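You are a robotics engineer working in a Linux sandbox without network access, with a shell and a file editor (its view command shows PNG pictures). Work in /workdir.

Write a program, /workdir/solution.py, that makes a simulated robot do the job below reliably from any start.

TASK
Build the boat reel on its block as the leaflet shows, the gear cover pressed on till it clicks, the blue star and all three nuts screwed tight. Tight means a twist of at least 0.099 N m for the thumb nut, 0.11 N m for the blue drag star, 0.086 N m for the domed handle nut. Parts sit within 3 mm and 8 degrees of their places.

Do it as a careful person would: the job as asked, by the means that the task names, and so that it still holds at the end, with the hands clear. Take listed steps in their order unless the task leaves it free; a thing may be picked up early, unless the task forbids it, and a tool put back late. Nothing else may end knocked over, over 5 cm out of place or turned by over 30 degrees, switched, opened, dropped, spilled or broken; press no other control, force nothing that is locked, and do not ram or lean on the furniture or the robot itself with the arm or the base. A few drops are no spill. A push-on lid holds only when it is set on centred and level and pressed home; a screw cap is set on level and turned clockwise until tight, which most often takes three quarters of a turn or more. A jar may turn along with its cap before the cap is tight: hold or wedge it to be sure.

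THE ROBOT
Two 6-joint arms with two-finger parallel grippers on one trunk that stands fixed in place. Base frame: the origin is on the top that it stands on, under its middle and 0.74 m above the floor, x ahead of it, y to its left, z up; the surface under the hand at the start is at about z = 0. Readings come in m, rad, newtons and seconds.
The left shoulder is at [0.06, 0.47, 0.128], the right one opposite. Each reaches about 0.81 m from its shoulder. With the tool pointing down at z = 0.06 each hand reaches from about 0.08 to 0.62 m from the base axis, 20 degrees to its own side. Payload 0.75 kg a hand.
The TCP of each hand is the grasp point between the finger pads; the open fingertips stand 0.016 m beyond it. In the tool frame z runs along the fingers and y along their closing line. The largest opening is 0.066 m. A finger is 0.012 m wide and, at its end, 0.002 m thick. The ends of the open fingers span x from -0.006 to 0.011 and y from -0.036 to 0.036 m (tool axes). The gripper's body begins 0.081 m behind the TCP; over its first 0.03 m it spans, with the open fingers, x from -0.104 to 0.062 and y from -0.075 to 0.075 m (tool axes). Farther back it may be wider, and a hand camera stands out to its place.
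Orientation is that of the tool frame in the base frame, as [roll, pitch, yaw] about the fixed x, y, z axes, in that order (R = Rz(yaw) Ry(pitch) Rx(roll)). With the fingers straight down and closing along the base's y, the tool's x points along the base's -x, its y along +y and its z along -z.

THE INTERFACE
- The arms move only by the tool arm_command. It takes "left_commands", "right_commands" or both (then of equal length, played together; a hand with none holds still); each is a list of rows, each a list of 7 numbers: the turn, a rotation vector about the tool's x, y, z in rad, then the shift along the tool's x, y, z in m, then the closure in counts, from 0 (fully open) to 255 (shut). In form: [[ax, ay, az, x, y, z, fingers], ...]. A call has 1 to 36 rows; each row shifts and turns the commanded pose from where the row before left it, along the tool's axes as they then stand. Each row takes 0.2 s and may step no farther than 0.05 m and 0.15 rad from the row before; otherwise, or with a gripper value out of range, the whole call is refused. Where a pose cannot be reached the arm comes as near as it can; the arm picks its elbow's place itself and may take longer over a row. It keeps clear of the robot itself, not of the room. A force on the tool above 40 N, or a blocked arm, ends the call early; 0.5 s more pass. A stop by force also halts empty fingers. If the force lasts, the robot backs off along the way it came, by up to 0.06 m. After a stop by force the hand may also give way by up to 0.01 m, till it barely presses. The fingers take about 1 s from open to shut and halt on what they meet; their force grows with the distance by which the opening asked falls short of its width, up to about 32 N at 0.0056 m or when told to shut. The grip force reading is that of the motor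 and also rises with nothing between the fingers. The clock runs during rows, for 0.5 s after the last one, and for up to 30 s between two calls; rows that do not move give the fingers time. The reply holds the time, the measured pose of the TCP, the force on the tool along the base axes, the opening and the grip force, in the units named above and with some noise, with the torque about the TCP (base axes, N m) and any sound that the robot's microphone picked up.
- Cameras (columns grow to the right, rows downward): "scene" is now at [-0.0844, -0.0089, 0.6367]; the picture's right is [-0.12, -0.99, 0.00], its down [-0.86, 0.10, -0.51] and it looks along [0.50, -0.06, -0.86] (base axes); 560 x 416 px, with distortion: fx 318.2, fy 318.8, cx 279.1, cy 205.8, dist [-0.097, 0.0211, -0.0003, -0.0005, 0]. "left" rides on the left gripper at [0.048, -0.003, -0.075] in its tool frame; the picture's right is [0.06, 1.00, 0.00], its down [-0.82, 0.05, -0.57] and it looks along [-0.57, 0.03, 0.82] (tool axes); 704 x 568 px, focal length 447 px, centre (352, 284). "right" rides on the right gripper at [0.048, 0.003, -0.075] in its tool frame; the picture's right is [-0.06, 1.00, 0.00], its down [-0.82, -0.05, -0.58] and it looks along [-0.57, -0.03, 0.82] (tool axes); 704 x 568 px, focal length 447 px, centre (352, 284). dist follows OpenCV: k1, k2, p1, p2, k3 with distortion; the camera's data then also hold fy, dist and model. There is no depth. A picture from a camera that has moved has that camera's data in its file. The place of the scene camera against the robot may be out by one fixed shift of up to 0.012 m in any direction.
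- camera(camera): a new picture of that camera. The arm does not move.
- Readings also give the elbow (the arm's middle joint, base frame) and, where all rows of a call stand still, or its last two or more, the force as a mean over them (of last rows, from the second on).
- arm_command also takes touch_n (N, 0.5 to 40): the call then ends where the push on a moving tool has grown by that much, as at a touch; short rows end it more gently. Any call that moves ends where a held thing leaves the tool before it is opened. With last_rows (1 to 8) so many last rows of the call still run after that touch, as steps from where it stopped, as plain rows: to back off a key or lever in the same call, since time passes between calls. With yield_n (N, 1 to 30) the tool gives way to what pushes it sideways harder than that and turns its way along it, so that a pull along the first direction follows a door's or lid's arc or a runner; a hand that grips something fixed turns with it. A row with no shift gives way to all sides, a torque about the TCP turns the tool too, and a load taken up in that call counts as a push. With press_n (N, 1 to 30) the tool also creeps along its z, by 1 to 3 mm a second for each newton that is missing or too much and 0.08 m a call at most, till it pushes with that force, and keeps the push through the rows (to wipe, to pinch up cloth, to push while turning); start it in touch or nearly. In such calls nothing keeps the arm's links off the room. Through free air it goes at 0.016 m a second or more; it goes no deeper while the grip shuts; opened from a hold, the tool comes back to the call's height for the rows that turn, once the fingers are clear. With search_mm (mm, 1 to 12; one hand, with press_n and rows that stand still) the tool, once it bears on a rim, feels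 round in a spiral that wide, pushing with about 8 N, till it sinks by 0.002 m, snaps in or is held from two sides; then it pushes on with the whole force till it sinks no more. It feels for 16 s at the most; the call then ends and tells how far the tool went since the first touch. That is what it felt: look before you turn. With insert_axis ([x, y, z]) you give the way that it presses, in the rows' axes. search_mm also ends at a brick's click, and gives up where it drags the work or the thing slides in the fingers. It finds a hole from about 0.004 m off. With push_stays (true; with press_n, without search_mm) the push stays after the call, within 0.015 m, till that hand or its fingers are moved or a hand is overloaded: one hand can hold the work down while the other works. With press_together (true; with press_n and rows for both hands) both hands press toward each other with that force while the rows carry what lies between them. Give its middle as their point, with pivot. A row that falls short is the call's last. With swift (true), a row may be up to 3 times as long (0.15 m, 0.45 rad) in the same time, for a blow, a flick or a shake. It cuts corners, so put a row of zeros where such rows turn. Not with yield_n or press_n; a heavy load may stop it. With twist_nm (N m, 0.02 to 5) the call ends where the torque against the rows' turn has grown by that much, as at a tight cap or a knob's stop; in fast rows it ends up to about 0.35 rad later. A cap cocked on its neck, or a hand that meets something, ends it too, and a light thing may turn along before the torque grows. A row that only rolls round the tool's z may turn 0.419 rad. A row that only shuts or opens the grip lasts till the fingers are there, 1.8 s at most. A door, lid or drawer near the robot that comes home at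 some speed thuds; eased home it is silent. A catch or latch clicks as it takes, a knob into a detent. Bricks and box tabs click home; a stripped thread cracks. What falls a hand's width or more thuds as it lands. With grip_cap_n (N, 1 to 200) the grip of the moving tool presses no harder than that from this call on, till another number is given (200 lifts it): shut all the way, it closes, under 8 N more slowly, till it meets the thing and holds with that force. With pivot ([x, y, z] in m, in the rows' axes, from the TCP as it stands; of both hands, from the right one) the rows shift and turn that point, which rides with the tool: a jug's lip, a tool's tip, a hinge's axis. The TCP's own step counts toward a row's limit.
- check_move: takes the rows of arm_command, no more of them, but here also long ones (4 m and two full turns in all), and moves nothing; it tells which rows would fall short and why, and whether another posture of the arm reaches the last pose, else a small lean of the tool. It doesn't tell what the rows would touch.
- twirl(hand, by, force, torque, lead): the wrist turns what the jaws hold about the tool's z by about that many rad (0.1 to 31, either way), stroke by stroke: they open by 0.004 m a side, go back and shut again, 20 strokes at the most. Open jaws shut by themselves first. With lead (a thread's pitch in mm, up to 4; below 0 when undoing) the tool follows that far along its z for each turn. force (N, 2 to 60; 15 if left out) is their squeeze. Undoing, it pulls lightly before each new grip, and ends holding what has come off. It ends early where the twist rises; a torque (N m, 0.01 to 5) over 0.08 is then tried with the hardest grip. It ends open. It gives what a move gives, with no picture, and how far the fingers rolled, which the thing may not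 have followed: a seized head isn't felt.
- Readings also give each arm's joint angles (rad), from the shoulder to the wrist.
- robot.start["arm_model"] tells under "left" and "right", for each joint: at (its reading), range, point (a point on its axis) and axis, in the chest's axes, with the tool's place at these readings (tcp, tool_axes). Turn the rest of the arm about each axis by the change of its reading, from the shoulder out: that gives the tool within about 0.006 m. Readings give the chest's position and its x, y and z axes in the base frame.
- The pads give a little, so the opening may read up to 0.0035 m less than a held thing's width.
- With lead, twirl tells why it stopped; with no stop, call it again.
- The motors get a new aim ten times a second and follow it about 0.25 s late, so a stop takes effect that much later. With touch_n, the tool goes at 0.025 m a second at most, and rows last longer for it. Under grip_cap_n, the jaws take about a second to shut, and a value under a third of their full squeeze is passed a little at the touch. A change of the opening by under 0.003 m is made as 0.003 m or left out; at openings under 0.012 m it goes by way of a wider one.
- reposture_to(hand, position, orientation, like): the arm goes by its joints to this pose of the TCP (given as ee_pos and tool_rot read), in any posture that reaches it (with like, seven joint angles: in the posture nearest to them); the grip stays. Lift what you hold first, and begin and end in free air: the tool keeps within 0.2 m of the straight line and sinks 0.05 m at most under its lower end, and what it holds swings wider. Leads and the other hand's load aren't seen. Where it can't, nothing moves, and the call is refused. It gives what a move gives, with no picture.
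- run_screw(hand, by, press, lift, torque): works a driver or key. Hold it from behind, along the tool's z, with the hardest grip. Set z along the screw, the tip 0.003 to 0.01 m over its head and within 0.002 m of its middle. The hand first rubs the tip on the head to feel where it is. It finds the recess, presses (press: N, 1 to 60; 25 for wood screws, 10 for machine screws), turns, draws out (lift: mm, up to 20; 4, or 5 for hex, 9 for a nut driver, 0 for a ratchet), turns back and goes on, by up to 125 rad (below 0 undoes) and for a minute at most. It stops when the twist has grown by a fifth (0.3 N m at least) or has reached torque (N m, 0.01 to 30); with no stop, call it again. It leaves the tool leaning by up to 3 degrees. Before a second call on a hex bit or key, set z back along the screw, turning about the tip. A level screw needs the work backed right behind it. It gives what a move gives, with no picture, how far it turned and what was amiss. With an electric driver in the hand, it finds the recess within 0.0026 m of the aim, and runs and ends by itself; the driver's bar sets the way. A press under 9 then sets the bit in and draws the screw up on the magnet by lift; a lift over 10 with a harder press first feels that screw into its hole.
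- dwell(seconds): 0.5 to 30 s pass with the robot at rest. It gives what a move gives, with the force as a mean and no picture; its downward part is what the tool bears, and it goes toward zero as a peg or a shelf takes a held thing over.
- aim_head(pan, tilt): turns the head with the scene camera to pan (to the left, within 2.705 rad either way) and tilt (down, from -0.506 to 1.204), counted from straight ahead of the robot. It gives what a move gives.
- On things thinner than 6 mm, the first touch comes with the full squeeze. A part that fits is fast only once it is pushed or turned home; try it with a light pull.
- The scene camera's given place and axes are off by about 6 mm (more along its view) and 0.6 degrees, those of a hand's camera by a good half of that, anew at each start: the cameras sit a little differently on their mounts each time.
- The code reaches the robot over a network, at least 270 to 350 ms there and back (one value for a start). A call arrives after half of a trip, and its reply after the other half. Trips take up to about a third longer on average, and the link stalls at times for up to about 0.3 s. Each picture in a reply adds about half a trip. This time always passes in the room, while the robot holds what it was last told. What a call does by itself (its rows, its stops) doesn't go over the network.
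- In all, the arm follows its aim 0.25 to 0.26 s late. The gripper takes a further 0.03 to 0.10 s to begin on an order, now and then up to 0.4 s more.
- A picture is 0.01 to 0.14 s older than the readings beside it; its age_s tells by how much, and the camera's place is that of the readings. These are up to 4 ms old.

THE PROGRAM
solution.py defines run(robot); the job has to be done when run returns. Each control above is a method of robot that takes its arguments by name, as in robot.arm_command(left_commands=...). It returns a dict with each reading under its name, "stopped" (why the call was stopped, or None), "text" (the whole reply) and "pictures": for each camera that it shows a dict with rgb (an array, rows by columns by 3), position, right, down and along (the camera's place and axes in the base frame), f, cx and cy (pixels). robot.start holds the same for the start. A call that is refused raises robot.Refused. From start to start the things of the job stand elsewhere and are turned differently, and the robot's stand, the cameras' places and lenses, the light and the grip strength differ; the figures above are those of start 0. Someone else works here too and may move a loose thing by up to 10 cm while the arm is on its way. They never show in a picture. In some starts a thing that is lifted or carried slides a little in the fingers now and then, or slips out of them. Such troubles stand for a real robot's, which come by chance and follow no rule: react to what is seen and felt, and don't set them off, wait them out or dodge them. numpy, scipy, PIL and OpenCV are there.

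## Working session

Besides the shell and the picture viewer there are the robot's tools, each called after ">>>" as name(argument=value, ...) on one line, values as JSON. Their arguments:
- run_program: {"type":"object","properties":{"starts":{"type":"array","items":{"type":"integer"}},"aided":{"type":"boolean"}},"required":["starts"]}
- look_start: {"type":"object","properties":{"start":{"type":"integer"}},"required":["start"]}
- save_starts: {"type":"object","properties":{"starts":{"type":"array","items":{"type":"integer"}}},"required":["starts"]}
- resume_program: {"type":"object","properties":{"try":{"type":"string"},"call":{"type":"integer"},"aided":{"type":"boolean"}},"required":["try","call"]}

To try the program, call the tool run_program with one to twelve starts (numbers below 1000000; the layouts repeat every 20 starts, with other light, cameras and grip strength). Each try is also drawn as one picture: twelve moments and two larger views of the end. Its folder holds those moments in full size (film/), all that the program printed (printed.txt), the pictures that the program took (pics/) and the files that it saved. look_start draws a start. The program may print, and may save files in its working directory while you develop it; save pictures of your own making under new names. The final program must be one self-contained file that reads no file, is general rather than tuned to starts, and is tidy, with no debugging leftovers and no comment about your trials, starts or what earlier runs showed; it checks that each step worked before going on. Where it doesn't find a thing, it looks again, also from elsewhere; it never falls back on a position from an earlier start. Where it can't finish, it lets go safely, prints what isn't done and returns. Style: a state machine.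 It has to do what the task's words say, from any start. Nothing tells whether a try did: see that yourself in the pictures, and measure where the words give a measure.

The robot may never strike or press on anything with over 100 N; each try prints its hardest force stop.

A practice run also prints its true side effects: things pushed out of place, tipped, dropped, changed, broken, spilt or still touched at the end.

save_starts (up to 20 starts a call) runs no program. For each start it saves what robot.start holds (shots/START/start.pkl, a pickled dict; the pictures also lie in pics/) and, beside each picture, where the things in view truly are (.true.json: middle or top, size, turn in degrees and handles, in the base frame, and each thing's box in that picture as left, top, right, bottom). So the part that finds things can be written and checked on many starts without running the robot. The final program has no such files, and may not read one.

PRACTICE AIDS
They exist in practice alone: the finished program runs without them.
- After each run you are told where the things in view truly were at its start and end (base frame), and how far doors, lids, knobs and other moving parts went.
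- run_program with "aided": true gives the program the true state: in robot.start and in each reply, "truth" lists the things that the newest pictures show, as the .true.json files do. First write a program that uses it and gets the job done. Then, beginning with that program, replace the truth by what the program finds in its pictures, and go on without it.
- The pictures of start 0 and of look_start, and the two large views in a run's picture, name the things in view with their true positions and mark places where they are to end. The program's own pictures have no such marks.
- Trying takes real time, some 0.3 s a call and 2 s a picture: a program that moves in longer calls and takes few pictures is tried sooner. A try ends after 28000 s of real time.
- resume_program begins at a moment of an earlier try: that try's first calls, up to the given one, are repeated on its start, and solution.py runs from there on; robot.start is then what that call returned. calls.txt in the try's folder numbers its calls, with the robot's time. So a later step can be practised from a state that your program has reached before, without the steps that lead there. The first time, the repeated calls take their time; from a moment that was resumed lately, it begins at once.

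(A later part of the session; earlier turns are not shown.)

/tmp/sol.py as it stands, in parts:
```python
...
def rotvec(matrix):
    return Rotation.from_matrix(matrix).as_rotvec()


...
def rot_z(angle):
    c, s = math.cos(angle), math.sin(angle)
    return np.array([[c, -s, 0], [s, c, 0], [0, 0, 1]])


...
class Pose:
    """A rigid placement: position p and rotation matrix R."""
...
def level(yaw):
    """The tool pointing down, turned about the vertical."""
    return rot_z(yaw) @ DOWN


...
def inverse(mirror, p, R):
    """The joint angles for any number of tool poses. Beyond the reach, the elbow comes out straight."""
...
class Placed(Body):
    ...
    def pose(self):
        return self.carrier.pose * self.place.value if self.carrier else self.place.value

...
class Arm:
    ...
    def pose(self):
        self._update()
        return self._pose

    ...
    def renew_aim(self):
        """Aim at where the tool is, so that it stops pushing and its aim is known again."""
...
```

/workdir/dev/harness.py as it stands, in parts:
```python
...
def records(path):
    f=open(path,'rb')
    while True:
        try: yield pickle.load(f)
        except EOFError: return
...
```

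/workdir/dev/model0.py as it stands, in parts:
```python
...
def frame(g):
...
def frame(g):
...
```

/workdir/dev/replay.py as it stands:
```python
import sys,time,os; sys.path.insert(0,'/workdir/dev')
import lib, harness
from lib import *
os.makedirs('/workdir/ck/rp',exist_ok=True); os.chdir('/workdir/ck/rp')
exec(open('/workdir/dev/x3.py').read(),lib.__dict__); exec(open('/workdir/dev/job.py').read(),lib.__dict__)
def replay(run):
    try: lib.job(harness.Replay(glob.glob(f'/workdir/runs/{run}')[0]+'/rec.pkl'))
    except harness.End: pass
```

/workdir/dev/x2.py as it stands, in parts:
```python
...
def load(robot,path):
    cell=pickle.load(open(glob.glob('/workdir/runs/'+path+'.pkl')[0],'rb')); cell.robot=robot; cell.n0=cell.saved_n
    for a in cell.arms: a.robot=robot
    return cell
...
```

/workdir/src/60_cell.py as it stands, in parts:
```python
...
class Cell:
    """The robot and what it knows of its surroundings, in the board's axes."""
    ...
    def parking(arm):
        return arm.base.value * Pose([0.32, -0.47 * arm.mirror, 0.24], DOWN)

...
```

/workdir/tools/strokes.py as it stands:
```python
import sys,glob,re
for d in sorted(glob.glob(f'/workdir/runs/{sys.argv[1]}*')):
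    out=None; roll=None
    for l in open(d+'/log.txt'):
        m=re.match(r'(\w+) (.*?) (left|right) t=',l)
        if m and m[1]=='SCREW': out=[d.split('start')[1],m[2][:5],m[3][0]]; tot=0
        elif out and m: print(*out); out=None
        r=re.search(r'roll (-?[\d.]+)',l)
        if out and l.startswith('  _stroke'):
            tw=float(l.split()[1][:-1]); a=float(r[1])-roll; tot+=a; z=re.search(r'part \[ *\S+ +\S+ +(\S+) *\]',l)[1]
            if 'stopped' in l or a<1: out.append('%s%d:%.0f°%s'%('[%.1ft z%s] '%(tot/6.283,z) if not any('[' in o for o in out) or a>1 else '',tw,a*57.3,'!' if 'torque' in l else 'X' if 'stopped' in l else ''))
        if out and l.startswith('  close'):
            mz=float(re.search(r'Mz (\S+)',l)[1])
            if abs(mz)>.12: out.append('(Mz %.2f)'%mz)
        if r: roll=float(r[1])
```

```bash
cd /workdir; grep -v "^    look" runs/034_start42/log.txt | sed -n '/CHOOSE crank/,$p' | cut -c1-250 | head -60;  grep -E "^[A-Z_]+: |^RECOVER|refind :" runs/034_start46/log.txt runs/034_start57/log.txt runs/034_start48/log.txt| cut -c1-220; sed -n '1085,1098p' runs/034_start57/log.txt | cut -c1-200
```

```text
CHOOSE crank t=1685 call 741 cpu 118 real 2661
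PICK crank right t=1685 call 741 cpu 118 real 2661 cost 0.9 from [  80. -150.   21.] tilt 0
  close : t=1704 gap 16.0 Mz -0.05 Fz 0 part [  80.  -150.1   21.1] tilt 0.3 yaw 179.9 tip [  80.4 -152.9   20.4] lean 10 roll 2.40 
  pick : t=1707 gap 16.0 Mz 0.03 Fz -7 part [  79.8 -148.4   46.2] tilt 0.8 yaw -179.0 tip [  79.8 -151.8   44.4] lean 10 roll 2.37 
CARRY crank right t=1707 call 755 cpu 119 real 2683
  carry 12.5: t=1718 gap 16.0 Mz 0.11 Fz 1 part [-0.2 -1.  14.6] tilt 0.4 yaw 0.0 tip [-0.2  3.2 12.2] lean 11 roll -0.52 
FIT crank right t=1718 call 759 cpu 120 real 2695
  centre 12.5: t=1725 gap 16.0 Mz 0.09 Fz -0 part [ 0.4  0.1 13.7] tilt 0.4 yaw -0.6 tip [ 0.4  4.4 11.3] lean 11 roll -0.51 
  ease_down 5.5: t=1728 gap 16.0 Mz 0.00 Fz 7 part [ 0.8  0.3 12.1] tilt 0.7 yaw -0.7 tip [0.8 4.5 9.7] lean 11 roll -0.51 
  refind : t=1742 gap 15.6 Mz -0.07 Fz -3 part [-3.4  9.2  6.3] tilt 1.1 yaw -0.6 tip [-3.3 13.4  3.9] lean 12 roll -0.50 stopped in row 2 (right hand): it sank and bears again, or is held fro
  press 6.0: t=1742 gap 15.6 Mz -0.07 Fz -3 part [-3.4  9.2  6.3] tilt 1.1 yaw -0.6 tip [-3.3 13.4  3.9] lean 12 roll -0.50 stopped in row 2 (right hand): it sank and bears again, or is held fro
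FIT: the crank is not to be made out
RECOVER crank right t=1743 call 768 cpu 128 real 2764 | stopped in row 2 (right hand): it sank and bears again, or is held from two sides; the commanded pose is now the measured one
CARRY crank right t=1755 call 770 cpu 128 real 2775
  refind : t=1757 gap 15.8 Mz 0.07 Fz 3 part [ 1.6 -0.5 23. ] tilt 0.4 yaw 0.7 tip [ 1.5  3.8 20.6] lean 11 roll -0.53 
  carry 12.5: t=1757 gap 15.8 Mz 0.07 Fz 3 part [ 1.6 -0.5 23. ] tilt 0.4 yaw 0.7 tip [ 1.5  3.8 20.6] lean 11 roll -0.53 
CARRY: the crank is not to be made out
RECOVER crank right t=1757 call 772 cpu 135 real 2785 | None
  put_back : t=1782 gap 31.6 Mz 0.00 Fz -6 part [  80.1 -148.9   23.1] tilt 1.2 yaw 178.6 tip [  82.4 -152.    51.5] lean 9 roll 2.39 
SEARCH crank t=1785 call 779 cpu 135 real 2816
  note t=1796 look 199: expect crank@[  80. -149.   34.] t5 w0.60 e13.5 | 
  missing []
CHOOSE crank t=1796 call 785 cpu 136 real 2829
PICK crank right t=1796 call 785 cpu 137 real 2829 cost 0.2 from [  80. -150.   22.] tilt 5
  close : t=1812 gap 16.0 Mz 0.05 Fz 3 part [  80.1 -150.1   23.3] tilt 1.7 yaw -12.2 tip [  79.9 -147.4   20.5] lean 8 roll -0.70 
  pick : t=1815 gap 16.0 Mz -0.12 Fz -8 part [  80.  -150.3   46.8] tilt 1.4 yaw -12.7 tip [  80.7 -147.7   44.4] lean 8 roll -0.68 
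CARRY crank right t=1815 call 796 cpu 138 real 2857
  carry 12.5: t=1823 gap 16.0 Mz 0.04 Fz 4 part [-0.   1.  13.4] tilt 0.1 yaw 0.1 tip [ 0.1  4.  10.8] lean 10 roll -0.48 
FIT crank right t=1823 call 800 cpu 139 real 2868
  centre 12.5: t=1827 gap 16.0 Mz -0.09 Fz 0 part [-0.1  0.4 12.8] tilt 0.3 yaw 0.1 tip [-0.1  3.3 10.3] lean 10 roll -0.48 
  ease_down 5.5: t=1829 gap 16.0 Mz -0.07 Fz 4 part [-0.1  0.3 12.8] tilt 0.6 yaw 0.1 tip [-0.1  3.2 10.2] lean 9 roll -0.48 
  refind : t=1834 gap 16.0 Mz -0.05 Fz -4 part [-0.3 -0.7  5.3] tilt 14.3 yaw 1.0 tip [-0.2  1.4  2.8] lean 9 roll -0.49 stopped in row 2 (right hand): it sank and bears again, or is held fro
  press 6.0: t=1834 gap 16.0 Mz -0.05 Fz -4 part [-0.3 -0.7  5.3] tilt 14.3 yaw 1.0 tip [-0.2  1.4  2.8] lean 9 roll -0.49 stopped in row 2 (right hand): it sank and bears again, or is held fro
FIT: the crank does not go on to its pin
RECOVER crank right t=1835 call 808 cpu 147 real 2941 | stopped in row 2 (right hand): it sank and bears again, or is held from two sides; the commanded pose is now the measured one
CARRY crank right t=1848 call 810 cpu 147 real 2951
  carry 12.5: t=1854 gap 16.0 Mz 0.15 Fz 4 part [ 0.7 -0.6 16.3] tilt 0.0 yaw -0.1 tip [ 0.8  2.1 14.5] lean 23 roll -0.58 
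FIT crank right t=1854 call 814 cpu 148 real 2963
  centre 12.5: t=1869 gap 16.0 Mz -0.11 Fz -0 part [-0.3 -0.1 12.4] tilt 0.7 yaw -0.3 tip [-0.2  2.5 10.6] lean 23 roll -0.58 
  ease_down 5.5: t=1871 gap 16.0 Mz -0.10 Fz 2 part [0.2 0.1 6.3] tilt 1.4 yaw -0.1 tip [0.2 2.7 4.4] lean 23 roll -0.59 
  lower : t=1871 gap 16.0 Mz -0.10 Fz 2 part [0.2 0.1 6.3] tilt 1.4 yaw -0.1 tip [0.2 2.7 4.4] lean 23 roll -0.59 
  ease_down : t=1873 gap 16.0 Mz -0.06 Fz 1 part [0.1 0.1 4.5] tilt 1.5 yaw -0.2 tip [0.2 2.8 2.6] lean 22 roll -0.58 
CHECK crank right t=1873 call 826 cpu 149 real 2995
  leave_seated : t=1877 gap 32.0 Mz -0.05 Fz -6 part [-0.1 -0.2  0.8] tilt 0.5 yaw -0.1 tip [ 0.4  1.9 33. ] lean 22 roll -0.56 
CHOOSE domed nut t=1877 call 829 cpu 150 real 3002
PICK domed nut right t=1877 call 829 cpu 150 real 3002 cost 0.4 from [-168. -196.   -0.] tilt 1
  close : t=1896 gap 15.0 Mz -0.05 Fz -0 part [-167.9 -196.3   -0.2] tilt 1.1 yaw -0.6 tip [-166.5 -196.1    2. ] lean 2 roll 1.32 
  pick : t=1899 gap 15.0 Mz -0.08 Fz -7 part [-167.3 -194.    25.9] tilt 1.3 yaw -0.8 tip [-166.  -194.    28.3] lean 1 roll 1.33 
CARRY domed nut right t=1899 call 842 cpu 151 real 3032
  carry 9.2: t=1913 gap 15.0 Mz 0.02 Fz 3 part [ 0.1 -0.4  9.1] tilt 0.3 yaw 0.1 tip [ 1.4 -0.4 10.8] lean 0 roll -2.79 
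FIT domed nut right t=1913 call 847 cpu 152 real 3057
  centre 9.2: t=1922 gap 15.0 Mz -0.06 Fz -2 part [ 0.1 -0.3  9.6] tilt 0.6 yaw 0.1 tip [ 1.7 -0.2 11.1] lean 0 roll -2.79 
  ease_down : t=1925 gap 15.0 Mz -0.06 Fz -1 part [-0.1 -0.2  5.8] tilt 0.8 yaw 0.0 tip [ 1.4 -0.1  7.3] lean 1 roll -2.79 
  lower : t=1925 gap 15.0 Mz -0.06 Fz -1 part [-0.1 -0.2  5.8] tilt 0.8 yaw 0.0 tip [ 1.4 -0.1  7.3] lean 1 roll -2.79 
  ease_down : t=1926 gap 15.0 Mz -0.05 Fz 3 part [-0.1 -0.2  5.8] tilt 0.8 yaw 0.1 tip [ 1.4 -0.1  7.3] lean 1 roll -2.79 
SCREW domed nut right t=1926 call 856 cpu 152 real 3097
  _stroke 129.0: t=1937 gap 15.0 Mz -0.02 Fz 1 part [-0.  -0.2  5.1] tilt 0.8 yaw 79.9 tip [0.2 1.5 6.5] lean 0 roll 2.10 
  close : t=1950 gap 14.1 Mz 0.04 Fz 0 part [ 0.  -0.1  5. ] tilt 0.8 yaw 80.0 tip [ 0.5 -0.2  7.6] lean 0 roll -2.20 
  _stroke 111.8: t=1959 gap 13.9 Mz 0.10 Fz 2 part [ 0.1 -0.1  4.2] tilt 0.8 yaw 160.1 tip [0.3 0.1 6.9] lean 0 roll 2.68 
  close : t=1971 gap 14.5 Mz -0.02 Fz 2 part [ 0.  -0.2  4.3] tilt 0.6 yaw 159.9 tip [-0.2  0.1  7. ] lean 0 roll -2.21 
runs/034_start46/log.txt:  refind : t=1124 gap 28.9 Mz -0.02 Fz 3 part [-1.4  0.9 59.5] tilt 3.2 yaw 0.0 tip [ 2.4  1.  56.5] lean 10 roll 0.90 
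runs/034_start46/log.txt:PICK: the sleeve is not where it was
runs/034_start46/log.txt:RECOVER sleeve right t=1396 call 601 cpu 106 real 2059 | None
runs/034_start46/log.txt:SCREW: the stroke with the drag star was cut short
runs/034_start46/log.txt:RECOVER drag star right t=1766 call 758 cpu 124 real 2695 | stopped in row 4 (right hand): the held thing left the tool; the commanded pose is now the measured one
runs/034_start57/log.txt:  refind : t=352 gap 56.2 Mz -0.01 Fz 2 part [-0.2  1.1 25.1] tilt 2.0 yaw -0.0 tip [-0.3 -7.8 30.2] lean 20 roll -2.72 
runs/034_start57/log.txt:  refind : t=382 gap 56.2 Mz -0.05 Fz 2 part [ 0.2  0.9 17.8] tilt 26.9 yaw 0.1 tip [  0.3 -10.1  18. ] lean 22 roll -2.69 stopped in row 2 (left hand): it sank and bears again, or is held from
runs/034_start57/log.txt:FIT: the side plate does not go on to its pin
runs/034_start57/log.txt:RECOVER side plate left t=383 call 142 cpu 70 real 543 | stopped in row 2 (left hand): it sank and bears again, or is held from two sides; the commanded pose is now the measured one
runs/034_start57/log.txt:  refind : t=420 gap 56.2 Mz -0.11 Fz -2 part [ 0.4 -0.6 24.5] tilt 0.3 yaw 0.1 tip [  0.3 -10.1  29.8] lean 49 roll -1.98 
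runs/034_start57/log.txt:  refind : t=435 gap 56.2 Mz 0.07 Fz -2 part [-0.3  0.2 23.8] tilt 0.5 yaw -0.4 tip [-0.4 -9.3 29. ] lean 49 roll -1.99 
runs/034_start57/log.txt:  refind : t=455 gap 66.1 Mz 0.20 Fz -7 part [ 0.1  0.5 -0.4] tilt 3.7 yaw 1.6 tip [  0.6 -10.   39.8] lean 49 roll -2.05 
runs/034_start57/log.txt:  refind : t=1140 gap 11.0 Mz -0.06 Fz -5 part [-1.4 -0.9 13. ] tilt 13.3 yaw -0.8 tip [ 2.7 -0.2 19.7] lean 11 roll -0.51 
runs/034_start57/log.txt:  refind : t=1151 gap 11.0 Mz 0.00 Fz -4 part [-1.2  0.4 15.5] tilt 0.8 yaw -0.2 tip [ 4.2  0.6 21.1] lean 6 roll -0.48 
runs/034_start57/log.txt:  refind : t=1160 gap 11.0 Mz -0.05 Fz -3 part [ 0.4  0.2 15.4] tilt 1.1 yaw -0.1 tip [ 5.9  0.4 20.7] lean 6 roll -0.48 
runs/034_start57/log.txt:FIT: the move with the black disc was cut short
runs/034_start57/log.txt:RECOVER black disc right t=1223 call 511 cpu 121 real 1837 | stopped in row 5 (right hand): the held thing left the tool; the commanded pose is now the measured one
runs/034_start57/log.txt:CHOOSE: the black disc is not to be found
runs/034_start57/log.txt:RECOVER black disc t=3384 call 1115 cpu 407 real 3921
runs/034_start57/log.txt:CHOOSE: the black disc is not to be found
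runs/034_start57/log.txt:RECOVER black disc t=4325 call 1396 cpu 537 real 4860
runs/034_start57/log.txt:CHOOSE: there is no way to take the black disc
runs/034_start57/log.txt:RECOVER black disc t=5234 call 1642 cpu 643 real 5677
runs/034_start57/log.txt:CHOOSE: there is no way to take the black disc
runs/034_start57/log.txt:RECOVER black disc t=5234 call 1643 cpu 644 real 5680
runs/034_start57/log.txt:CHOOSE: there is no way to take the black disc
runs/034_start48/log.txt:  refind : t=1270 gap 28.8 Mz 0.06 Fz 9 part [1.7 0.3 0.7] tilt 9.2 yaw -0.7 tip [3.7 0.5 1.5] lean 10 roll 0.62 
runs/034_start48/log.txt:FIT: the black disc does not go on to its pin
runs/034_start48/log.txt:RECOVER black disc left t=1270 call 533 cpu 101 real 1908 | None
runs/034_start48/log.txt:  refind : t=1446 gap 44.2 Mz 0.11 Fz 24 part [  0.8   8.5 -13.9] tilt 16.8 yaw 3.0 tip [0.  7.1 0.7] lean 12 roll 2.79  heard: snap
runs/034_start48/log.txt:  refind : t=1556 gap 41.3 Mz 0.01 Fz 3 part [-0.9  0.1 23.1] tilt 0.6 yaw 0.3 tip [-0.4 -4.2 21.8] lean 2 roll 2.10 
runs/034_start48/log.txt:  refind : t=1572 gap 41.3 Mz -0.03 Fz -7 part [ 0.  -0.1 22.7] tilt 0.9 yaw 0.5 tip [ 0.6 -4.3 21.3] lean 1 roll 2.10 
runs/034_start48/log.txt:  refind : t=1586 gap 41.3 Mz 0.02 Fz -2 part [-0.3 -0.  14.6] tilt 0.9 yaw 0.3 tip [ 0.4 -4.4 13.3] lean 1 roll 2.10 
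    look 612 peek r: arm [-0.4  0.1  0.1]  frame 0.82/135 ABSENT ['side plate 0.31/37', 'main gear 0.34/23', 'crank 0.32/10']
  note t=5210 look 612: follow black disc@[-23. -63.  32.] t24 w0.15 e-5.2 | 
    look 613 peek r: arm [ 0.2  0.  -0. ]  frame 0.76/134 ABSENT ['side plate 0.23/23']
  note t=5214 look 613: follow [17. 27. 21.]
    look 614 peek r: arm [-0.1 -0.1  0. ]  frame 0.00/16 ABSENT ['leaflet 0.01/34']
  note t=5218 look 614: follow black disc@[85. -0. 26.] t14 w0.18 e-7.9 | 
    look 615 peek r: arm [-0.1  0.1  0. ]  frame 0.65/149 ABSENT ['side plate 0.07/11']
  note t=5223 look 615: follow [51. 38. 21.]
    look 616 peek r: arm [-0.1 -0.3  0. ]  frame 0.64/101 ABSENT ['side plate 0.37/37', 'main gear 0.36/13']
  note t=5227 look 616: follow [-39.  72.  21.]
    look 617 peek r: arm [-0.1  0.  -0.1]  frame 0.72/111 
  note t=5234 look 617: follow black disc@[-59. -24. 103.] t5 w0.83 e10.8 | 
  missing []
CHOOSE black disc t=5234 call 1642 cpu 643 real 5677
```

```bash
cd /workdir; python tools/strokes.py 034 | cut -c1-200 | head -70; python tools/press.py 034 | cut -c1-220 | head -40
```

```text
40 thumb l [6.7t z0.9] 128:156°! 128:2°! 207:34° 207:20°!
40 thumb l [6.2t z1.] 128:36°! 128:34° 128:2°! 128:1°! 207:34° 207:12°!
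40 drag  r [6.0t z1.] 143:158°! 143:3°! 231:6°! 231:1°!
40 domed r [6.3t z0.] 111:108°! 111:3°! 180:33° 180:34°
42 thumb l [6.4t z0.7] 128:256°! 128:32°! 207:35° 207:6°!
42 thumb l [6.2t z0.4] 128:148°! 128:3°! 207:34° 207:33°
42 drag  r (Mz -0.13) [6.3t z0.8] 143:214°! 143:-1°! 231:0°! 231:0°!
42 domed r [6.2t z0.] 111:276°! 111:18°! 180:1°! 180:35°
46 thumb l [6.2t z1.2] 128:47°! 128:11°! 207:34° 207:15°!
46 thumb l [0.1t z6.5] 148:32° [6.3t z1.1] 128:258°! 128:33°! 207:34° 207:12°!
46 drag  r (Mz -0.15) [6.0t z0.9] 143:219°! 143:4°! 231:10°X
46 drag  l (Mz -0.14) [0.0t z0.8] 143:5°! 143:1°! 231:1°! 231:1°!
46 domed r [6.3t z0.5] 111:34°! 111:2°! 180:34° 180:34°
48 thumb l [6.3t z0.9] 128:62°! 128:5°! 207:2°! 207:34°
48 thumb l [6.2t z0.9] 128:278°! 128:17°! 207:34° 207:13°!
48 drag  r [0.1t z9.1] 165:50° [6.2t z0.7] 143:206°! 143:3°! 231:2°! 231:3°!
48 domed r [0.1t z5.2] 129:33° [6.3t z0.] 111:272°! 111:7°! 180:5°! 180:6°!
49 thumb l [6.2t z0.9] 128:102°! 128:8°! 207:3°! 207:34°
49 thumb l [6.3t z0.9] 128:39°! 128:4°! 207:4°! 207:35°
49 drag  r [6.1t z0.7] 143:121°! 143:3°! 231:5°! 231:3°!
49 domed r [6.2t z0.1] 111:262°! 111:2°! 180:1°! 180:35°
53 thumb l [6.2t z0.8] 128:137°! 128:3°! 207:2°! 207:34°
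53 thumb l [6.5t z0.6] 128:87°! 128:8°! 207:34° 207:34°
53 drag  r [6.1t z0.7] 143:97°! 143:4°! 231:4°! 231:2°!
53 domed r [6.3t z0.] 111:229°! 111:7°! 180:4°! 180:4°!
54 thumb l [6.2t z0.5] 128:36°! 128:34° 128:1°! 128:1°! 207:34° 207:12°!
54 thumb l [6.9t z0.4] 128:256°! 128:3°! 207:34° 207:34°
54 drag  r [6.1t z0.9] 143:239°! 143:2°! 231:2°! 231:9°!
54 domed r [6.3t z0.7] 111:38°! 111:2°! 180:6°! 180:11°!
55 thumb l [6.3t z1.] 128:156°! 128:2°! 207:4°! 207:34°
55 thumb l [0.1t z7.3] 148:25° [6.3t z1.3] 128:263°! 128:4°! 207:35° 207:6°!
55 drag  r [6.0t z0.9] 143:93°! 143:2°! 231:3°! 231:0°!
55 domed r [6.2t z0.] 111:279°! 111:24°! 180:2°! 180:34°
56 thumb l [6.2t z0.6] 128:70°! 128:6°! 207:34° 207:17°!
56 thumb r [6.4t z1.1] 128:48°! 128:4°! 207:35° (Mz -0.13) 207:34°
56 drag  r [6.1t z0.8] 143:85°! 143:2°! 231:1°! 231:-1°!
56 domed r [6.2t z0.1] 111:203°! 111:26°! 180:4°! 180:3°!
57 thumb l [6.2t z0.8] 128:269°! 128:3°! 207:35° 207:14°!
57 thumb r [6.2t z0.5] 128:260°! 128:35° 128:2°! 128:3°! 207:33° 207:34°
58 thumb l [6.1t z1.3] 128:259°! 128:21°! 207:4°! 207:7°!
58 thumb l [0.1t z6.8] 148:48° [6.2t z1.4] 128:209°! 128:3°! 207:33°! 207:34°
58 drag  r [5.7t z1.3] 143:92°! 143:33° [6.1t z0.8] 143:99°! 143:2°! 231:1°! 231:1°!
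58 domed r [6.3t z0.4] 111:244°! 111:33° 111:29°! 111:3°! 180:1°! 180:2°!
40 P6s got[0  0 -13] F[2 -4 2] | reposture_to | mv cmd[0  1 -20] got[0 1 -5] F[-1 5 14]
40 P6s got[0 0 -3] F[0 -2 16] | reposture_to | mv cmd[-1 -1 3] got[-1 -2 0] F[8 -19  4]
40 P6s got[0 0 -1] F[-5 7 11] | reposture_to | mv cmd[-1 2 -8] got[0 0 0] F[-4 10 -1]
40 P20 got[0 1 -4] F[-3 -4 23] | reposture_to | mv got[1 0 0] F[3 10 1]
42 P6s got[1  1 -63] F[8 3 9] | reposture_to | mv got[1 1 1] F[-1 -1 -4]
42 P6s got[0 -3 -6] F[-2 5 -1] | reposture_to | mv got[0 0 0] F[-1 1 1]
42 P6s got[0 -1 -44] F[2 -7 7] | reposture_to | mv got[0 0 0] F[-2 3 -3]
42 P6s got[0 -2 -7] F[4 -8 7] | reposture_to | mv got[0 -1 1] F[0 2 -3]
42 P6s got[-1  0 -12] F[1 1 1] | reposture_to | mv got[0 0 0] F[2 -2 0]
42 P6s got[0 -1 -42] F[5 -5 2] | reposture_to | mv got[0 0 0] F[2 2 0]
42 P20 got[0 3 -7] F[2 0 18] | reposture_to | mv got[0 0 0] F[1 4 0]
42 P6s got[-4 8 -6] F[-3 -7 -3] | reposture_to | mv got[0 0 0] F[1 2 0]
42 P6s got[0 -2 -8] F[-4 -6 -4] | reposture_to | mv got[0 0 0] F[1 3 -1]
46 P6s got[-1  1 -62] F[-1 3 -1] | reposture_to | mv got[0 -1 0] F[2 -7 0]
46 P6s got[0 0 -4] F[-6 13 7] | reposture_to | mv cmd[0 -1 -4] got[0 0 0] F[-1 6 5]
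46 P20 got[0 -2 -5] F[-2 4 22] | reposture_to | mv got[0 0 0] F[0 0 -1]
48 P6s got[-1 -1 -43] F[-2 3 9] | reposture_to | mv got[0 0 1] F[0 1 -2]
48 P20 got[0 6 -8] F[0 0 24] | reposture_to | mv got[1 -1 0] F[2 4 0]
49 P6s got[-1  0 -17] F[-1 3 -2] | reposture_to | mv cmd[-1  1 -21] got[0  1 -12] F[0 4 8]
49 P6s got[1  1 -21] F[-3 9 -3] | reposture_to | mv got[1 -1 0] F[1 -5 0]
49 P6s got[-1  1 -10] F[-3 6 -2] | reposture_to | mv cmd[1 1 -7] got[0 0 0] F[-3 7 4]
49 P6s got[1  0 -27] F[-2 -10 10] | reposture_to | mv got[1 0 0] F[0 0 0]
49 P20 got[0  6 -10] F[-1 -1 25] | reposture_to | mv got[1 0 0] F[-1 -2 -2]
49 P6s got[0 0 -3] F[-2 -6 14] | reposture_to | mv cmd[-5 7 -3] got[-5 6 0] F[-2 -11 -9]
49 P6s got[0 0 -1] F[-4 -12  4] | reposture_to | mv cmd[0 1 -6] got[0 0 0] F[0 -2 6]
53 P6s got[-1  0 -62] F[2 -7 12] | reposture_to | mv got[0 0 0] F[0 -1 2]
53 P6s got[-1  3 -22] F[-2 6 -2] | reposture_to | mv got[0 0 0] F[1 -1 -1]
53 P6s got[-1  0 -43] F[-2 7 -3] | reposture_to | mv got[0 0 0] F[1 -2 -1]
53 P20 got[0  7 -10] F[1 4 25] | reposture_to | mv got[2 0 0] F[1 3 0]
53 P6s got[0  0 -11] F[0 1 2] | reposture_to | mv got[0 0 0] F[1 2 0]
54 P6s got[0  2 -33] F[0 2 -2] | reposture_to | mv cmd[-1  0 -13] got[0  0 -14] F[2 -8 1]
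54 P6s got[0  0 -42] F[-1 4 -1] | reposture_to | mv got[0 0 0] F[0 0 -1]
54 P6s got[0 0 -9] F[1 0 -1] | reposture_to | mv cmd[0 1 -8] got[0 0 0] F[-3 7 2]
54 P20 got[-1 2 -4] F[-2 -10 21] | reposture_to | mv got[-1 0 0] F[0 1 1]
54 P6s got[0 -1 -5] F[3 10 5] | reposture_to | mv got[1 1 0] F[3 11 4]
55 P6s got[0  0 -44] F[-6 14 10] | reposture_to | mv got[0 0 0] F[-1 3 -3]
55 P6s got[0  1 -13] F[-3 -7 -2] | reposture_to | mv got[0 1 0] F[3 8 3]
55 P6s got[-1  0 -35] F[-1 5 -2] | reposture_to | mv got[-3 -1 0] F[2 -8 0]
55 P20 got[0 1 -3] F[-1 -9 25] | reposture_to | mv got[0 0 0] F[0 2 1]
56 P20 got[0 1 -3] F[-3 -11 21] | reposture_to | mv got[-1 0 0] F[0 3 1]
```

```bash
cd /workdir; cat > /tmp/a.py <<'E'
import sys; sys.path.insert(0,'/workdir/dev')
from replay import *
np.set_printoptions(precision=1,suppress=True,linewidth=220)
for n in (519,825,1115,1396,1642):
    j=pickle.load(open(f'/workdir/runs/034_start57/ck{n}.pkl','rb')); c=j.cell
    print(n,'frame',c.frame.pose.p*1e3,c.frame.pose.yaw/DEG)
    for p in c.parts:
        if p.seat or p.kind.name=='black disc': print('   ',p.kind.name,p.pose.p*1e3,'tilt %.1f yaw %.1f'%(p.pose.tilt/DEG,p.pose.yaw/DEG), p.carrier is c.frame)
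E
python /tmp/a.py; cat src/40_belief.py src/58_find.py
```

```text
519 frame [-60.2  -0.4   0. ] -0.19427786713396464
    side plate [-59.7   0.3  84.1] tilt 3.4 yaw 0.9 True
    main gear [-59.8 -24.2  93.2] tilt 2.7 yaw 91.3 True
    pinion [-60.3   0.4  92.9] tilt 0.9 yaw 89.6 True
    thumb nut [-82.3  23.2  93. ] tilt 0.5 yaw 57.7 True
    thumb nut [-38.6  22.9  93.6] tilt 0.2 yaw -36.4 True
    spool [-60.2   0.4  43.8] tilt 0.5 yaw -90.4 True
825 frame [-59.7  -0.8   0. ] -0.2422856154823079
    side plate [-59.2  -0.1  84.1] tilt 3.2 yaw 0.7 True
    main gear [-59.2 -24.7  92.8] tilt 1.5 yaw 91.7 True
    pinion [-59.9   0.3  92.9] tilt 0.6 yaw 88.1 True
    thumb nut [-81.7  23.   92.9] tilt 0.6 yaw 58.0 True
    thumb nut [-37.8  22.7  92.9] tilt 0.2 yaw -36.1 True
    spool [-59.9   0.1  43.9] tilt 0.5 yaw -90.8 True
1115 frame [-59.7  -0.9   0. ] -0.23699314057470197
    side plate [-59.2  -0.2  84.2] tilt 3.2 yaw 0.7 True
    main gear [-59.2 -24.7  92.8] tilt 1.3 yaw 91.8 True
    pinion [-59.9   0.3  92.9] tilt 0.8 yaw 88.0 True
    thumb nut [-81.7  23.   92.9] tilt 0.7 yaw 58.0 True
    thumb nut [-37.7  22.7  92.9] tilt 0.2 yaw -36.0 True
    spool [-59.9   0.   43.9] tilt 0.5 yaw -90.7 True
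1396 frame [-59.7  -0.9   0. ] -0.24106874016944593
    side plate [-59.2  -0.2  84.2] tilt 3.1 yaw 0.6 True
    main gear [-59.2 -24.8  92.8] tilt 1.2 yaw 91.8 True
    pinion [-59.9   0.3  92.9] tilt 1.0 yaw 88.0 True
    thumb nut [-81.7  23.   92.9] tilt 0.7 yaw 58.0 True
    thumb nut [-37.7  22.7  92.9] tilt 0.3 yaw -36.1 True
    spool [-59.9   0.   43.9] tilt 0.4 yaw -90.6 True
1642 frame [-59.7  -0.9   0. ] -0.24267444546618236
    side plate [-59.2  -0.2  84.2] tilt 3.1 yaw 0.6 True
    main gear [-59.2 -24.8  92.8] tilt 1.1 yaw 91.8 True
    pinion [-59.9   0.3  92.9] tilt 1.0 yaw 87.9 True
    thumb nut [-81.7  23.   92.8] tilt 0.7 yaw 58.0 True
    thumb nut [-37.7  22.7  92.8] tilt 0.3 yaw -36.1 True
    spool [-59.9   0.   43.9] tilt 0.4 yaw -90.6 True
    black disc [-58.7 -24.6 100.9] tilt 4.6 yaw -0.1 False
# ---------------------------------------------------------------- what is known, and how well

def spread(shift, turn, height=None, spin=None):
    """The six sigmas of a pose, from mm and degrees."""
    return np.array([shift * MM, shift * MM, (shift if height is None else height) * MM,
                     turn * DEG, turn * DEG, (turn if spin is None else spin) * DEG])


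class Unknown:
    """A vector or a pose whose error has a slot in the joint covariance."""

    def __init__(self, belief, value, sigma):
        self.value = value
        size = len(belief.cov)
        self.slot = slice(size, size + len(sigma))
        belief.cov = np.pad(belief.cov, (0, len(sigma)))
        belief.unknowns.append(self)
        belief.forget(self, sigma)

    def nudge(self, step):
        self.value = self.value.nudged(step) if isinstance(self.value, Pose) else self.value + step


class Belief:
    """A Kalman filter over the arms' errors, the cameras' mounts and the places of the parts."""

    def __init__(self):
        self.cov, self.unknowns = np.zeros((0, 0)), []

    def forget(self, unknown, sigma):
        self.cov[unknown.slot, :] = self.cov[:, unknown.slot] = 0
        self.loosen(unknown, sigma)

    def loosen(self, unknown, sigma):
        self.cov[unknown.slot, unknown.slot] += np.diag(np.square(sigma))

    def redefine(self, unknown, rows):
        """From now on the unknown's error is rows @ (all errors so far)."""
        self.cov[unknown.slot, :] = rows @ self.cov
        self.cov[:, unknown.slot] = self.cov @ rows.T

    def nudge(self, step):
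        for unknown in self.unknowns:
            unknown.nudge(step[unknown.slot])

    def observe(self, rows, misfit, sigma):
        """Take in that rows @ errors = misfit, give or take sigma."""
        gain = np.linalg.solve(rows @ self.cov @ rows.T + np.diag(np.square(sigma)), rows @ self.cov).T
        self.nudge(gain @ misfit)
        self.cov -= gain @ rows @ self.cov

    def snapshot(self):
        return self.cov.copy(), [unknown.value for unknown in self.unknowns]

    def restore(self, snapshot):
        self.cov = snapshot[0].copy()
        for unknown, value in zip(self.unknowns, snapshot[1]):
            unknown.value = value

    def absorb(self, view, camera, bodies, others=(), widest=8.0, first=0.0):
        """Fit the bodies' edges to a picture, from a first step on. Gives the share and number of edge points found of each."""
        size = len(self.cov)
        total, cov = np.zeros(size) + first, self.cov
        self.nudge(total)
        motions = [body.twists() - camera.twists() for body in bodies]
        spreads = [self._pixel_spread(view, camera, body, motion) for body, motion in zip(bodies, motions)]
        spreads = np.minimum(spreads, widest)
        while True:
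            view.pose = camera.pose
            found = [Edges(view, body, (*bodies, *others), 2 + 2.5 * spread) for body, spread in zip(bodies, spreads)]
            for _ in range(3):
                info, pull, eye = np.zeros((size, size)), np.zeros(size), camera.pose
                for edges, motion, spread in zip(found, motions, spreads):
                    if len(edges.points) > 3:
                        hessian, gradient = edges.normal_equations(eye, edges.body.pose, spread)
                        info += motion.T @ hessian @ motion
                        pull -= motion.T @ gradient
                cov = np.linalg.solve(np.eye(size) + self.cov @ info, self.cov)
                step = cov @ (pull + info @ total) - total
                self.nudge(step)
                total += step
            if spreads.max() <= FINE_PIXELS:
                break
            spreads = np.maximum(spreads * 0.6, FINE_PIXELS)
        self.cov, view.pose = (cov + cov.T) / 2, camera.pose
        return [edges.support(view.pose, edges.body.pose) for edges in found]

    def _pixel_spread(self, view, camera, body, motion):
        """How far the body may lie from where it is expected in the picture."""
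        point = body.pose(body.shape.points.mean(axis=0))
        shift = np.linalg.inv(twists_about(point, np.eye(3))) @ motion
        cov = shift @ self.cov @ shift.T
        ray = point - camera.pose.p
        lateral = np.trace(cov[:3, :3]) - unit(ray) @ cov[:3, :3] @ unit(ray)
        turn = np.trace(cov[3:, 3:]) * body.shape.points.var(axis=0).sum() / 3
        return max(1.3, math.sqrt(max(lateral + turn, 0)) * view.f / np.linalg.norm(ray))

    def lock_on(self, view, camera, bodies, others=()):
        """Search widely for where the bodies, which stand together, appear in the picture, and fit them there."""
        rng, motion = np.random.default_rng(0), bodies[0].twists() - camera.twists()
        probes = []
        for body in bodies:
            points, _, outward, cues, weights = body.shape.edges(body.pose.inv()(camera.pose.p))
            probes.append((body.pose(points[cues != ANY]), outward[cues != ANY] @ body.pose.R.T,
                           cues[cues != ANY], weights[cues != ANY]))
        points, outward, cues, weights = (np.concatenate(column) for column in zip(*probes))
        view.pose, prior = camera.pose, motion @ self.cov @ motion.T + 1e-12 * np.eye(6)
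        pixel = np.linalg.norm(points.mean(axis=0) - view.pose.p) / view.f
        mean, cov = np.zeros(6), 1.5 * prior
        for width, count in ((15, 1500), (12, 500), (9, 400), (7, 300), (5.5, 300), (4, 300), (3, 300)):
            twists = rng.multivariate_normal(mean, cov, count)
            turns = Rotation.from_rotvec(twists[:, 3:]).as_matrix().transpose(0, 2, 1)
            scores = boldness(view, points @ turns + twists[:, None, :3], outward @ turns, cues, weights, width * pixel)
            scores -= 0.002 * np.sum(twists @ np.linalg.inv(prior) * twists, axis=1)
            best = twists[np.argsort(-scores)[:25]]
            mean, cov = best.mean(axis=0), 1.3 * np.cov(best.T) + 0.1 * cov
        first = self.cov @ motion.T @ np.linalg.solve(prior, mean)
        return self.absorb(view, camera, bodies, others, widest=5, first=first)
# ---------------------------------------------------------------- recognising parts

LIKELY, FAINT = 0.6, 0.45


def edge_tensor(rgb):
    """The products xx, xy and yy of the picture's relative slopes."""
    rgb = rgb.astype(np.float32)
    brightness = cv2.blur(rgb.mean(axis=2), (5, 5))[..., None] + 25
    dx, dy = (cv2.Sobel(rgb, -1, x, 1 - x) / 8 / brightness for x in (1, 0))
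    return np.stack([(dx * dx).sum(axis=2), (dx * dy).sum(axis=2), (dy * dy).sum(axis=2)], axis=-1)


def spots_in(view, terrain):
    """How bold, and where, edges run in more than one direction, apart from what stands on the terrain. The boldest come first."""
    grid = np.stack(np.meshgrid(np.arange(1.5, view.width, 4), np.arange(1.5, view.height, 4)), axis=-1)
    ground = view.on_level(grid.reshape(-1, 2), 0.0)
    bare = ~terrain.covers(view.pose.p, ground) & (np.linalg.norm(ground - view.pose.p, axis=1) < 0.42)
    bare &= np.linalg.norm(np.abs(view.on_level(grid.reshape(-1, 2), BOARD_TOP)[:, :2]) - BOARD_HALF, axis=1) > 9 * MM
    bare = cv2.resize(bare.reshape(grid.shape[:2]).astype(np.uint8), (view.width, view.height), interpolation=cv2.INTER_NEAREST)
    tensor = edge_tensor(view.rgb)
    tensor *= (cv2.erode(bare & view.free, disc(3)) / (tensor[..., 0] + tensor[..., 2] + 0.12 ** 2))[..., None]
    scale = 4 * MM * view.f / view.pose.p[2]
    xx, xy, yy = cv2.GaussianBlur(tensor, (0, 0), scale).transpose(2, 0, 1)
    bold = (xx + yy) / 2 - np.hypot((xx - yy) / 2, xy)
    peaks = np.argwhere((bold >= cv2.dilate(bold, disc(round(2.5 * scale)))) & (bold > 0.03))
    return sorted(((bold[v, u], np.array([u, v], float)) for v, u in peaks), key=lambda spot: -spot[0])


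def restings(kind, turns, point, terrain):
    """How a part with one of these orientations can rest near point: its middle's height, its orientation and
    whether it is tipped off a step."""
    around = arc(0, 0, kind.radius + 5 * MM, 0, 345, 24) @ np.eye(2, 3)
    uphill, skin = terrain.height(point + around) @ around, kind.shape.skin[::5] - kind.middle
    tries = [(0, 0)]
    if np.linalg.norm(uphill) > 1e-5:
        tries += [(1, 0), (-1, 0)] + [(0, tip) for tip in (12, 24, 36) if kind.radius > 12 * MM]
    poses = {}
    for (k, turn), (slide, tip) in itertools.product(enumerate(turns), tries):
        R = rot(np.cross(unit(uphill), UP) * tip * DEG) @ turn
        points = skin @ R.T + slide * (kind.radius + 5 * MM) * unit(uphill)
        height = (terrain.height(point + points) - points[:, 2]).max()
        poses[k, tip, round(height / (2 * MM))] = height, R, tip > 0
    return list(poses.values())


def even_places(edges, known, count):
    """Pixels on a body's bare surface, away from its edges, each with a way along which the picture should not change."""
    view, body = edges.view, edges.body
    some = slice(None, None, len(body.shape.skin) // count + 1)
    points, walls = body.pose(body.shape.skin[some]), body.shape.walls[some]
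    pixels, depth = view.project(points)
    bare = view.shows(pixels, depth) & ~np.any([other.hides(view.pose.p, points, -0.5 * MM) for other in (body, *known)], axis=0)
    bare &= np.linalg.norm(pixels[:, None] - edges.pixels, axis=2).min(axis=1, initial=np.inf) > 3.5
    up = unit(view.project(points + 0.1 * MM * body.pose.R[:, 2])[0] - pixels)
    return np.vstack([pixels[bare], pixels[bare & ~walls]]), np.vstack([up[bare], up[bare & ~walls, ::-1] * [1, -1]])


class Sighting(Body):
    """A part of some kind, fitted to pictures from a guess. worth tells how well it fits them, from 0 to 1."""

    def __init__(self, kind, pose, tipped, views, known):
        belief, views = Belief(), [copy.copy(view) for view in views]
        body = Placed(belief, kind.shape, pose, spread(1.5, 5 if tipped else 0.7, 3 if tipped else 0.4, 5))
        cameras = [Placed(belief, None, view.pose, spread(0.8, 0.1)) for view in views]
        for view, camera in zip(views, cameras):
            belief.absorb(view, camera, [body], known, widest=3)
        super().__init__(kind.shape, body.pose)
        for view, camera in zip(views, cameras):
            view.pose = camera.pose
        self.kind, self.tipped, self.middle = kind, tipped, self.pose(kind.middle)
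        lengths, marks = np.array([self._fit(view, known) for view in views]).T
        self.worth = marks @ lengths / (lengths.sum() + 1) * self._colour_fit(views[0])
        self.evidence = (self.worth - FAINT) * lengths.sum() / len(views)

    def _fit(self, view, known):
        """How much of its edges the view shows, and a mark for how clearly they are there with an even surface between."""
        edges = Edges(view, self, known, 3)
        if len(edges.points) < 5:
            return 0, 0
        across, along = view.slopes(edges.pixels, edges.normals), view.slopes(edges.pixels, edges.normals[:, ::-1] * [1, -1])
        lengths, found = edges.lengths(), edges.match(view.pose, self.pose, 1.0)[1] / edges.weights / 0.8
        found *= np.clip(across / (across + along + 1e-9) + 0.25, 0.5, 1)
        pixels, ways = even_places(edges, known, 600)
        slopes = view.slopes(pixels, ways) if len(pixels) else np.zeros(1)
        return lengths.sum(), found @ lengths / lengths.sum() - 0.25 * np.mean(slopes / (slopes + 0.07 ** 2))

    def _colour_fit(self, view):
        pixels, depth = view.project(self.pose(self.shape.skin[::7]))
        shown = view.shows(pixels, depth)
        if shown.mean() < 0.6:
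            return 0.0
        brass = np.percentile(colour_cues(view.sample(pixels[shown][None])[0])[:, BRASS], 65)
        lack = {BRASS: 0.18 - brass, LIGHT: brass - 0.15, DARK: brass - 0.15}.get(self.kind.colour, 0)
        return float(np.clip(1 - 4 * lack, 0, 1))

    def differs(self, other):
        """Whether the other is another kind of part, or one that points another way."""
        along = self.pose.R[:, 2] @ other.pose.R[:, 2]
        return other.kind is not self.kind or (abs(along) if self.kind.two_ended else along) < 0.8

    def rests_on(self, terrain):
        """Whether it neither floats nor sticks in other things."""
        points = self.pose(self.shape.skin[::3])
        return (points[:, 2] - terrain.height(points, 1)).min() < 3 * MM and np.mean(points[:, 2] < terrain.height(points) - 2 * MM) < 0.2


def sightings(kind, pixel, views, terrain, known):
    """The ways in which a part of this kind could be what the first view shows near that pixel."""
    view, half, reach = views[0], 56, 22
    point = view.on_level(pixel, terrain.height(view.on_level(pixel, BOARD_TOP)) + kind.middle[2])
    zoom = min(17 * np.linalg.norm(point - view.pose.p) / (kind.size * view.f), 1.5)
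    patch = cv2.getRectSubPix(view.rgb, (round((2 * half + 1) / zoom),) * 2, tuple(pixel))
    tensor, angles = edge_tensor(cv2.resize(patch, (2 * half + 1,) * 2, interpolation=cv2.INTER_AREA)), np.arange(8) * math.pi / 8
    across = np.maximum(tensor @ np.array([np.cos(angles) ** 2, np.sin(2 * angles), np.sin(angles) ** 2], np.float32), 0)
    maps = across / (across + 0.05 ** 2) * (across / (tensor[..., :1] + tensor[..., 2:] + 1e-9)) ** 3
    windows = sliding_window_view(cv2.GaussianBlur(maps, (0, 0), 0.7), (2 * reach + 1,) * 2, axis=(0, 1))

    def responses(pixels, ways):
        """For each shift of the pixels: how clearly the picture changes there along the ways."""
        u, v = np.clip(np.round((pixels - pixel) * zoom).astype(int) + half - reach, 0, 2 * (half - reach)).T
        return windows[v, u, np.round(np.arctan2(ways[:, 1], ways[:, 0]) * 8 / math.pi).astype(int) % 8]

    found = []
    for turns in kind.ways():
        guesses = []
        for height, R, tipped in restings(kind, turns, point, terrain):
            edges = Edges(view, Body(kind.shape, Pose(view.on_level(pixel, height) - R @ kind.middle, R)), reach=0)
            lengths, uneven = edges.lengths(), responses(*even_places(edges, (), 200))
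            scores = (np.tensordot(lengths, responses(edges.pixels, edges.normals), 1) / (lengths.sum() + 2 / zoom)
                      - 0.5 * uneven.sum(axis=0) / (len(uneven) + 3))
            shift = (np.array(np.unravel_index(np.argmax(scores), scores.shape)[::-1]) - reach) / zoom
            guesses.append((scores.max(), Pose(view.on_level(pixel + shift, height) - R @ kind.middle, R), tipped))
        guesses.sort(key=lambda guess: -guess[0])
        found += [Sighting(kind, pose, tipped, views, known) for score, pose, tipped in guesses[:4] if score > 0.22]
    return [sighting for sighting in found if sighting.rests_on(terrain)]
```

```bash
cd /workdir; cat > /tmp/a.py <<'E'
import sys,glob; sys.path.insert(0,'/workdir/dev')
import lib,harness
from lib import *
np.set_printoptions(precision=3,suppress=True,linewidth=220)
def rd(r,s): return Pose(r[s+'_ee_pos'],Rotation.from_euler('xyz',r[s+'_tool_rot']).as_matrix())
seen=0
for d in sorted(glob.glob('/workdir/runs/03[0-4]_*')):
  k=0
  try:
    for name,kw,r in harness.records(d+'/rec.pkl'):
        if name=='arm_command' and 'out of reach' in r['text']:
            s='left' if 'left_commands' in kw else 'right'; mi=1 if s=='right' else -1; P=rd(r,s); q=inverse(mi,P.p,P.R); sh=SHOULDER*[1,mi,1]
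            k+=1
            if k>2: continue
            print(d[-12:],s,'q',q,'tcp r %.3f z %.3f'%(np.linalg.norm((P.p-sh)[:2]),P.p[2]),'wrist r %.3f'%np.linalg.norm((P([0,0,-HAND])-sh)[:2]),'motor r %.3f'%np.linalg.norm((P([-.104,0,-.1])-sh)[:2]),'cam r %.3f'%np.linalg.norm((P([.062,0,-.08])-sh)[:2]),[l[:260] for l in r['text'].split('\n') if 'out of reach' in l])
  except Exception as e: print(d,e)
E
python /tmp/a.py; ls dev
```

```text
/workdir/runs/031_start4 [Errno 2] No such file or directory: '/workdir/runs/031_start4/rec.pkl'
/032_start23 left q [ 0.441 -0.032  2.569  0.677  1.27  -2.767] tcp r 0.178 z 0.050 wrist r 0.220 motor r 0.165 cam r 0.203 ["left hand out of reach, approached as far as the arm can: row 2 (row 2: the arm would meet the robot's body; short by 0.003 m and 0.035 rad)"]
/032_start30 right q [1.295 0.318 1.596 0.148 0.823 2.801] tcp r 0.513 z 0.112 wrist r 0.433 motor r 0.381 cam r 0.536 ["right hand out of reach, approached as far as the arm can: row 1 (row 1: the arm can't take that pose from this posture; short by 0.0 m and 0.052 rad)"]
/034_start51 left q [ 0.825 -0.295  2.509  0.183  1.249 -2.625] tcp r 0.153 z 0.066 wrist r 0.210 motor r 0.123 cam r 0.221 ["left hand out of reach, approached as far as the arm can: row 2 (row 2: the arm would meet the robot's body; short by 0.005 m and 0.0 rad)"]
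/034_start51 left q [ 0.821 -0.313  2.508  0.186  1.269 -2.622] tcp r 0.151 z 0.070 wrist r 0.208 motor r 0.122 cam r 0.219 ["left hand out of reach, approached as far as the arm can: row 1 (row 1: the arm would meet the robot's body; short by 0.005 m and 0.0 rad)"]
/034_start54 right q [ 1.314  0.521  1.101 -0.004  1.521  2.165] tcp r 0.500 z 0.144 wrist r 0.500 motor r 0.451 cam r 0.537 ["right hand out of reach, approached as far as the arm can: row 2 (row 2: the arm would meet the robot's body; short by 0.0 m and 0.0 rad)"]
__pycache__
ba.py
d1.pkl
d2.pkl
d3.pkl
d4.pkl
d5.pkl
d6.pkl
fit1.py
fit2.py
fit3.py
fit5.py
fit_fingers.py
harness.py
job.py
job_full.py
kin.py
lib.py
model0.py
model1.py
reach.pkl
replay.py
seg.py
stub.py
sv.py
t1.py
t10.py
t11.py
t12.py
t13.py
t2.py
t3.py
t4.py
t5.py
t6.py
t7.py
t8.py
t9.py
t_ease.py
t_fake.py
t_find.py
t_plan.py
t_relock.py
t_spots.py
track.py
truthpose.py
views.py
x1.py
x2.py
x3.py
xlib.py
```

```bash
cd /workdir; cat solution.py; cat > dev/job.py <<'E'
def job(robot):
    cell=Cell(robot); rng=np.random.default_rng(0); out=[]
    for arm in cell.arms:
        arm.renew_aim(); arm.go(cell.parking(arm),pace=0.04)
    for arm in cell.arms:
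        sh=SHOULDER*[1,arm.mirror,1]; way=rot_z(arm.mirror*0.7)[:,0]
        arm.go(Pose(sh*[1,1,0]+0.3*way+0.2*UP,level(arm.mirror*0.7))); arm.renew_aim()
        for k in range(220):
            az=rng.uniform(0,2*math.pi); lean=rng.uniform(0,50)*DEG; roll=rng.uniform(-2.9,2.9); z=rng.uniform(0.016,0.12)
            w=rot_z(arm.mirror*rng.uniform(0.3,1.1))[:,0]
            R=rot(np.array([math.cos(az),math.sin(az),0])*lean)@level(arm.mirror*0.7)@rot_z(roll)
            A=Pose(sh*[1,1,0]+0.3*w+z*UP,R); B=Pose(sh*[1,1,0]+0.06*w+z*UP,R)
            q=inverse(arm.mirror,A.p,A.R)
            if (np.minimum(q-JOINTS_LOW,JOINTS_HIGH-q)<0.05).any(): continue
            poses=[arm.aim,Pose(arm.aim.p,R@rot_z(-roll)),Pose(A.p,R@rot_z(-roll)),A]+[Pose(A.p+(B.p-A.p)*s,R) for s in np.arange(1,25)/24]
            rows=[[*rotvec((a.inv()*b).R).tolist(),*(a.inv()*b).p.tolist(),0] for a,b in zip(poses,poses[1:])]
            try: r=robot.check_move(**{arm.side+'_commands':rows})
            except robot.Refused as e: print('refused',e); continue
            out.append((arm.mirror,[(p.p,p.R) for p in poses],r['text']))
            if k<6: print(r['text'][:900])
        arm.go(cell.parking(arm),pace=0.04)
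    pickle.dump(out,open('probe.pkl','wb'))
E
```

```text
import sys; sys.path.insert(0,'/workdir/dev')
import os; os.environ["OMP_NUM_THREADS"]=os.environ["OPENBLAS_NUM_THREADS"]="1"
import lib, harness
exec(open('/workdir/dev/x3.py').read(),lib.__dict__)
exec(open('/workdir/dev/job.py').read(),lib.__dict__)
def run(robot):
    sys.stdout=sys.stderr=open("log.txt","w",buffering=1)
    lib.job(harness.Recorder(robot))
```

>>> run_program(starts=[0], aided=true)

```text
start 0: the program ran to its end; ended at 153 s after 396 calls; force stops 0; side effects: none; picture: runs/035_start0/film.png
truly, at the start (base frame, m): spool with yellow line middle [0.159, 0.206, 0.034], turned 8.0 degrees; side plate middle [0.29, 0.128, 0.053], turned -90.0 degrees; steel pinion middle [0.379, -0.131, 0.021], turned 68.0 degrees; brass main gear middle [0.38, 0.12, 0.019], turned -90.0 degrees; black drag disc middle [0.375, 0.035, 0.023], turned -90.0 degrees; steel drag disc middle [0.375, -0.05, 0.023], turned -90.0 degrees; brass spacer sleeve middle [0.324, -0.324, 0.022], turned -74.0 degrees; crank handle middle [0.37, -0.2, 0.034], turned -90.0 degrees; thumb nut middle [0.305, 0.257, 0.008], turned -80.0 degrees; thumb nut middle [0.265, 0.275, 0.008], turned -56.0 degrees; black gear cover middle [0.267, -0.337, 0.021], turned -90.0 degrees; blue drag star middle [0.19, -0.246, 0.026], turned -90.0 degrees; domed handle nut middle [0.1, -0.223, 0.007], turned -4.0 degrees; boat reel frame middle [0.23, -0.058, 0.061], turned -90.0 degrees; boat reel board middle [0.29, -0.05, 0.013], turned -90.0 degrees; boat reel leaflet middle [0.56, -0.033, 0.133], turned -88.0 degrees
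truly, at the end (base frame, m): spool with yellow line middle [0.159, 0.206, 0.034], turned 8.0 degrees; side plate middle [0.29, 0.128, 0.053], turned -90.0 degrees; steel pinion middle [0.379, -0.131, 0.021], turned 68.0 degrees; brass main gear middle [0.38, 0.12, 0.019], turned -90.0 degrees; black drag disc middle [0.375, 0.035, 0.023], turned -90.0 degrees; steel drag disc middle [0.375, -0.05, 0.023], turned -90.0 degrees; brass spacer sleeve middle [0.324, -0.324, 0.022], turned -74.0 degrees; crank handle middle [0.37, -0.2, 0.034], turned -90.0 degrees; thumb nut middle [0.305, 0.257, 0.008], turned -80.0 degrees; thumb nut middle [0.265, 0.275, 0.008], turned -56.0 degrees; black gear cover middle [0.267, -0.337, 0.021], turned -90.0 degrees; blue drag star middle [0.19, -0.246, 0.026], turned -90.0 degrees; domed handle nut middle [0.1, -0.223, 0.007], turned -4.0 degrees
```

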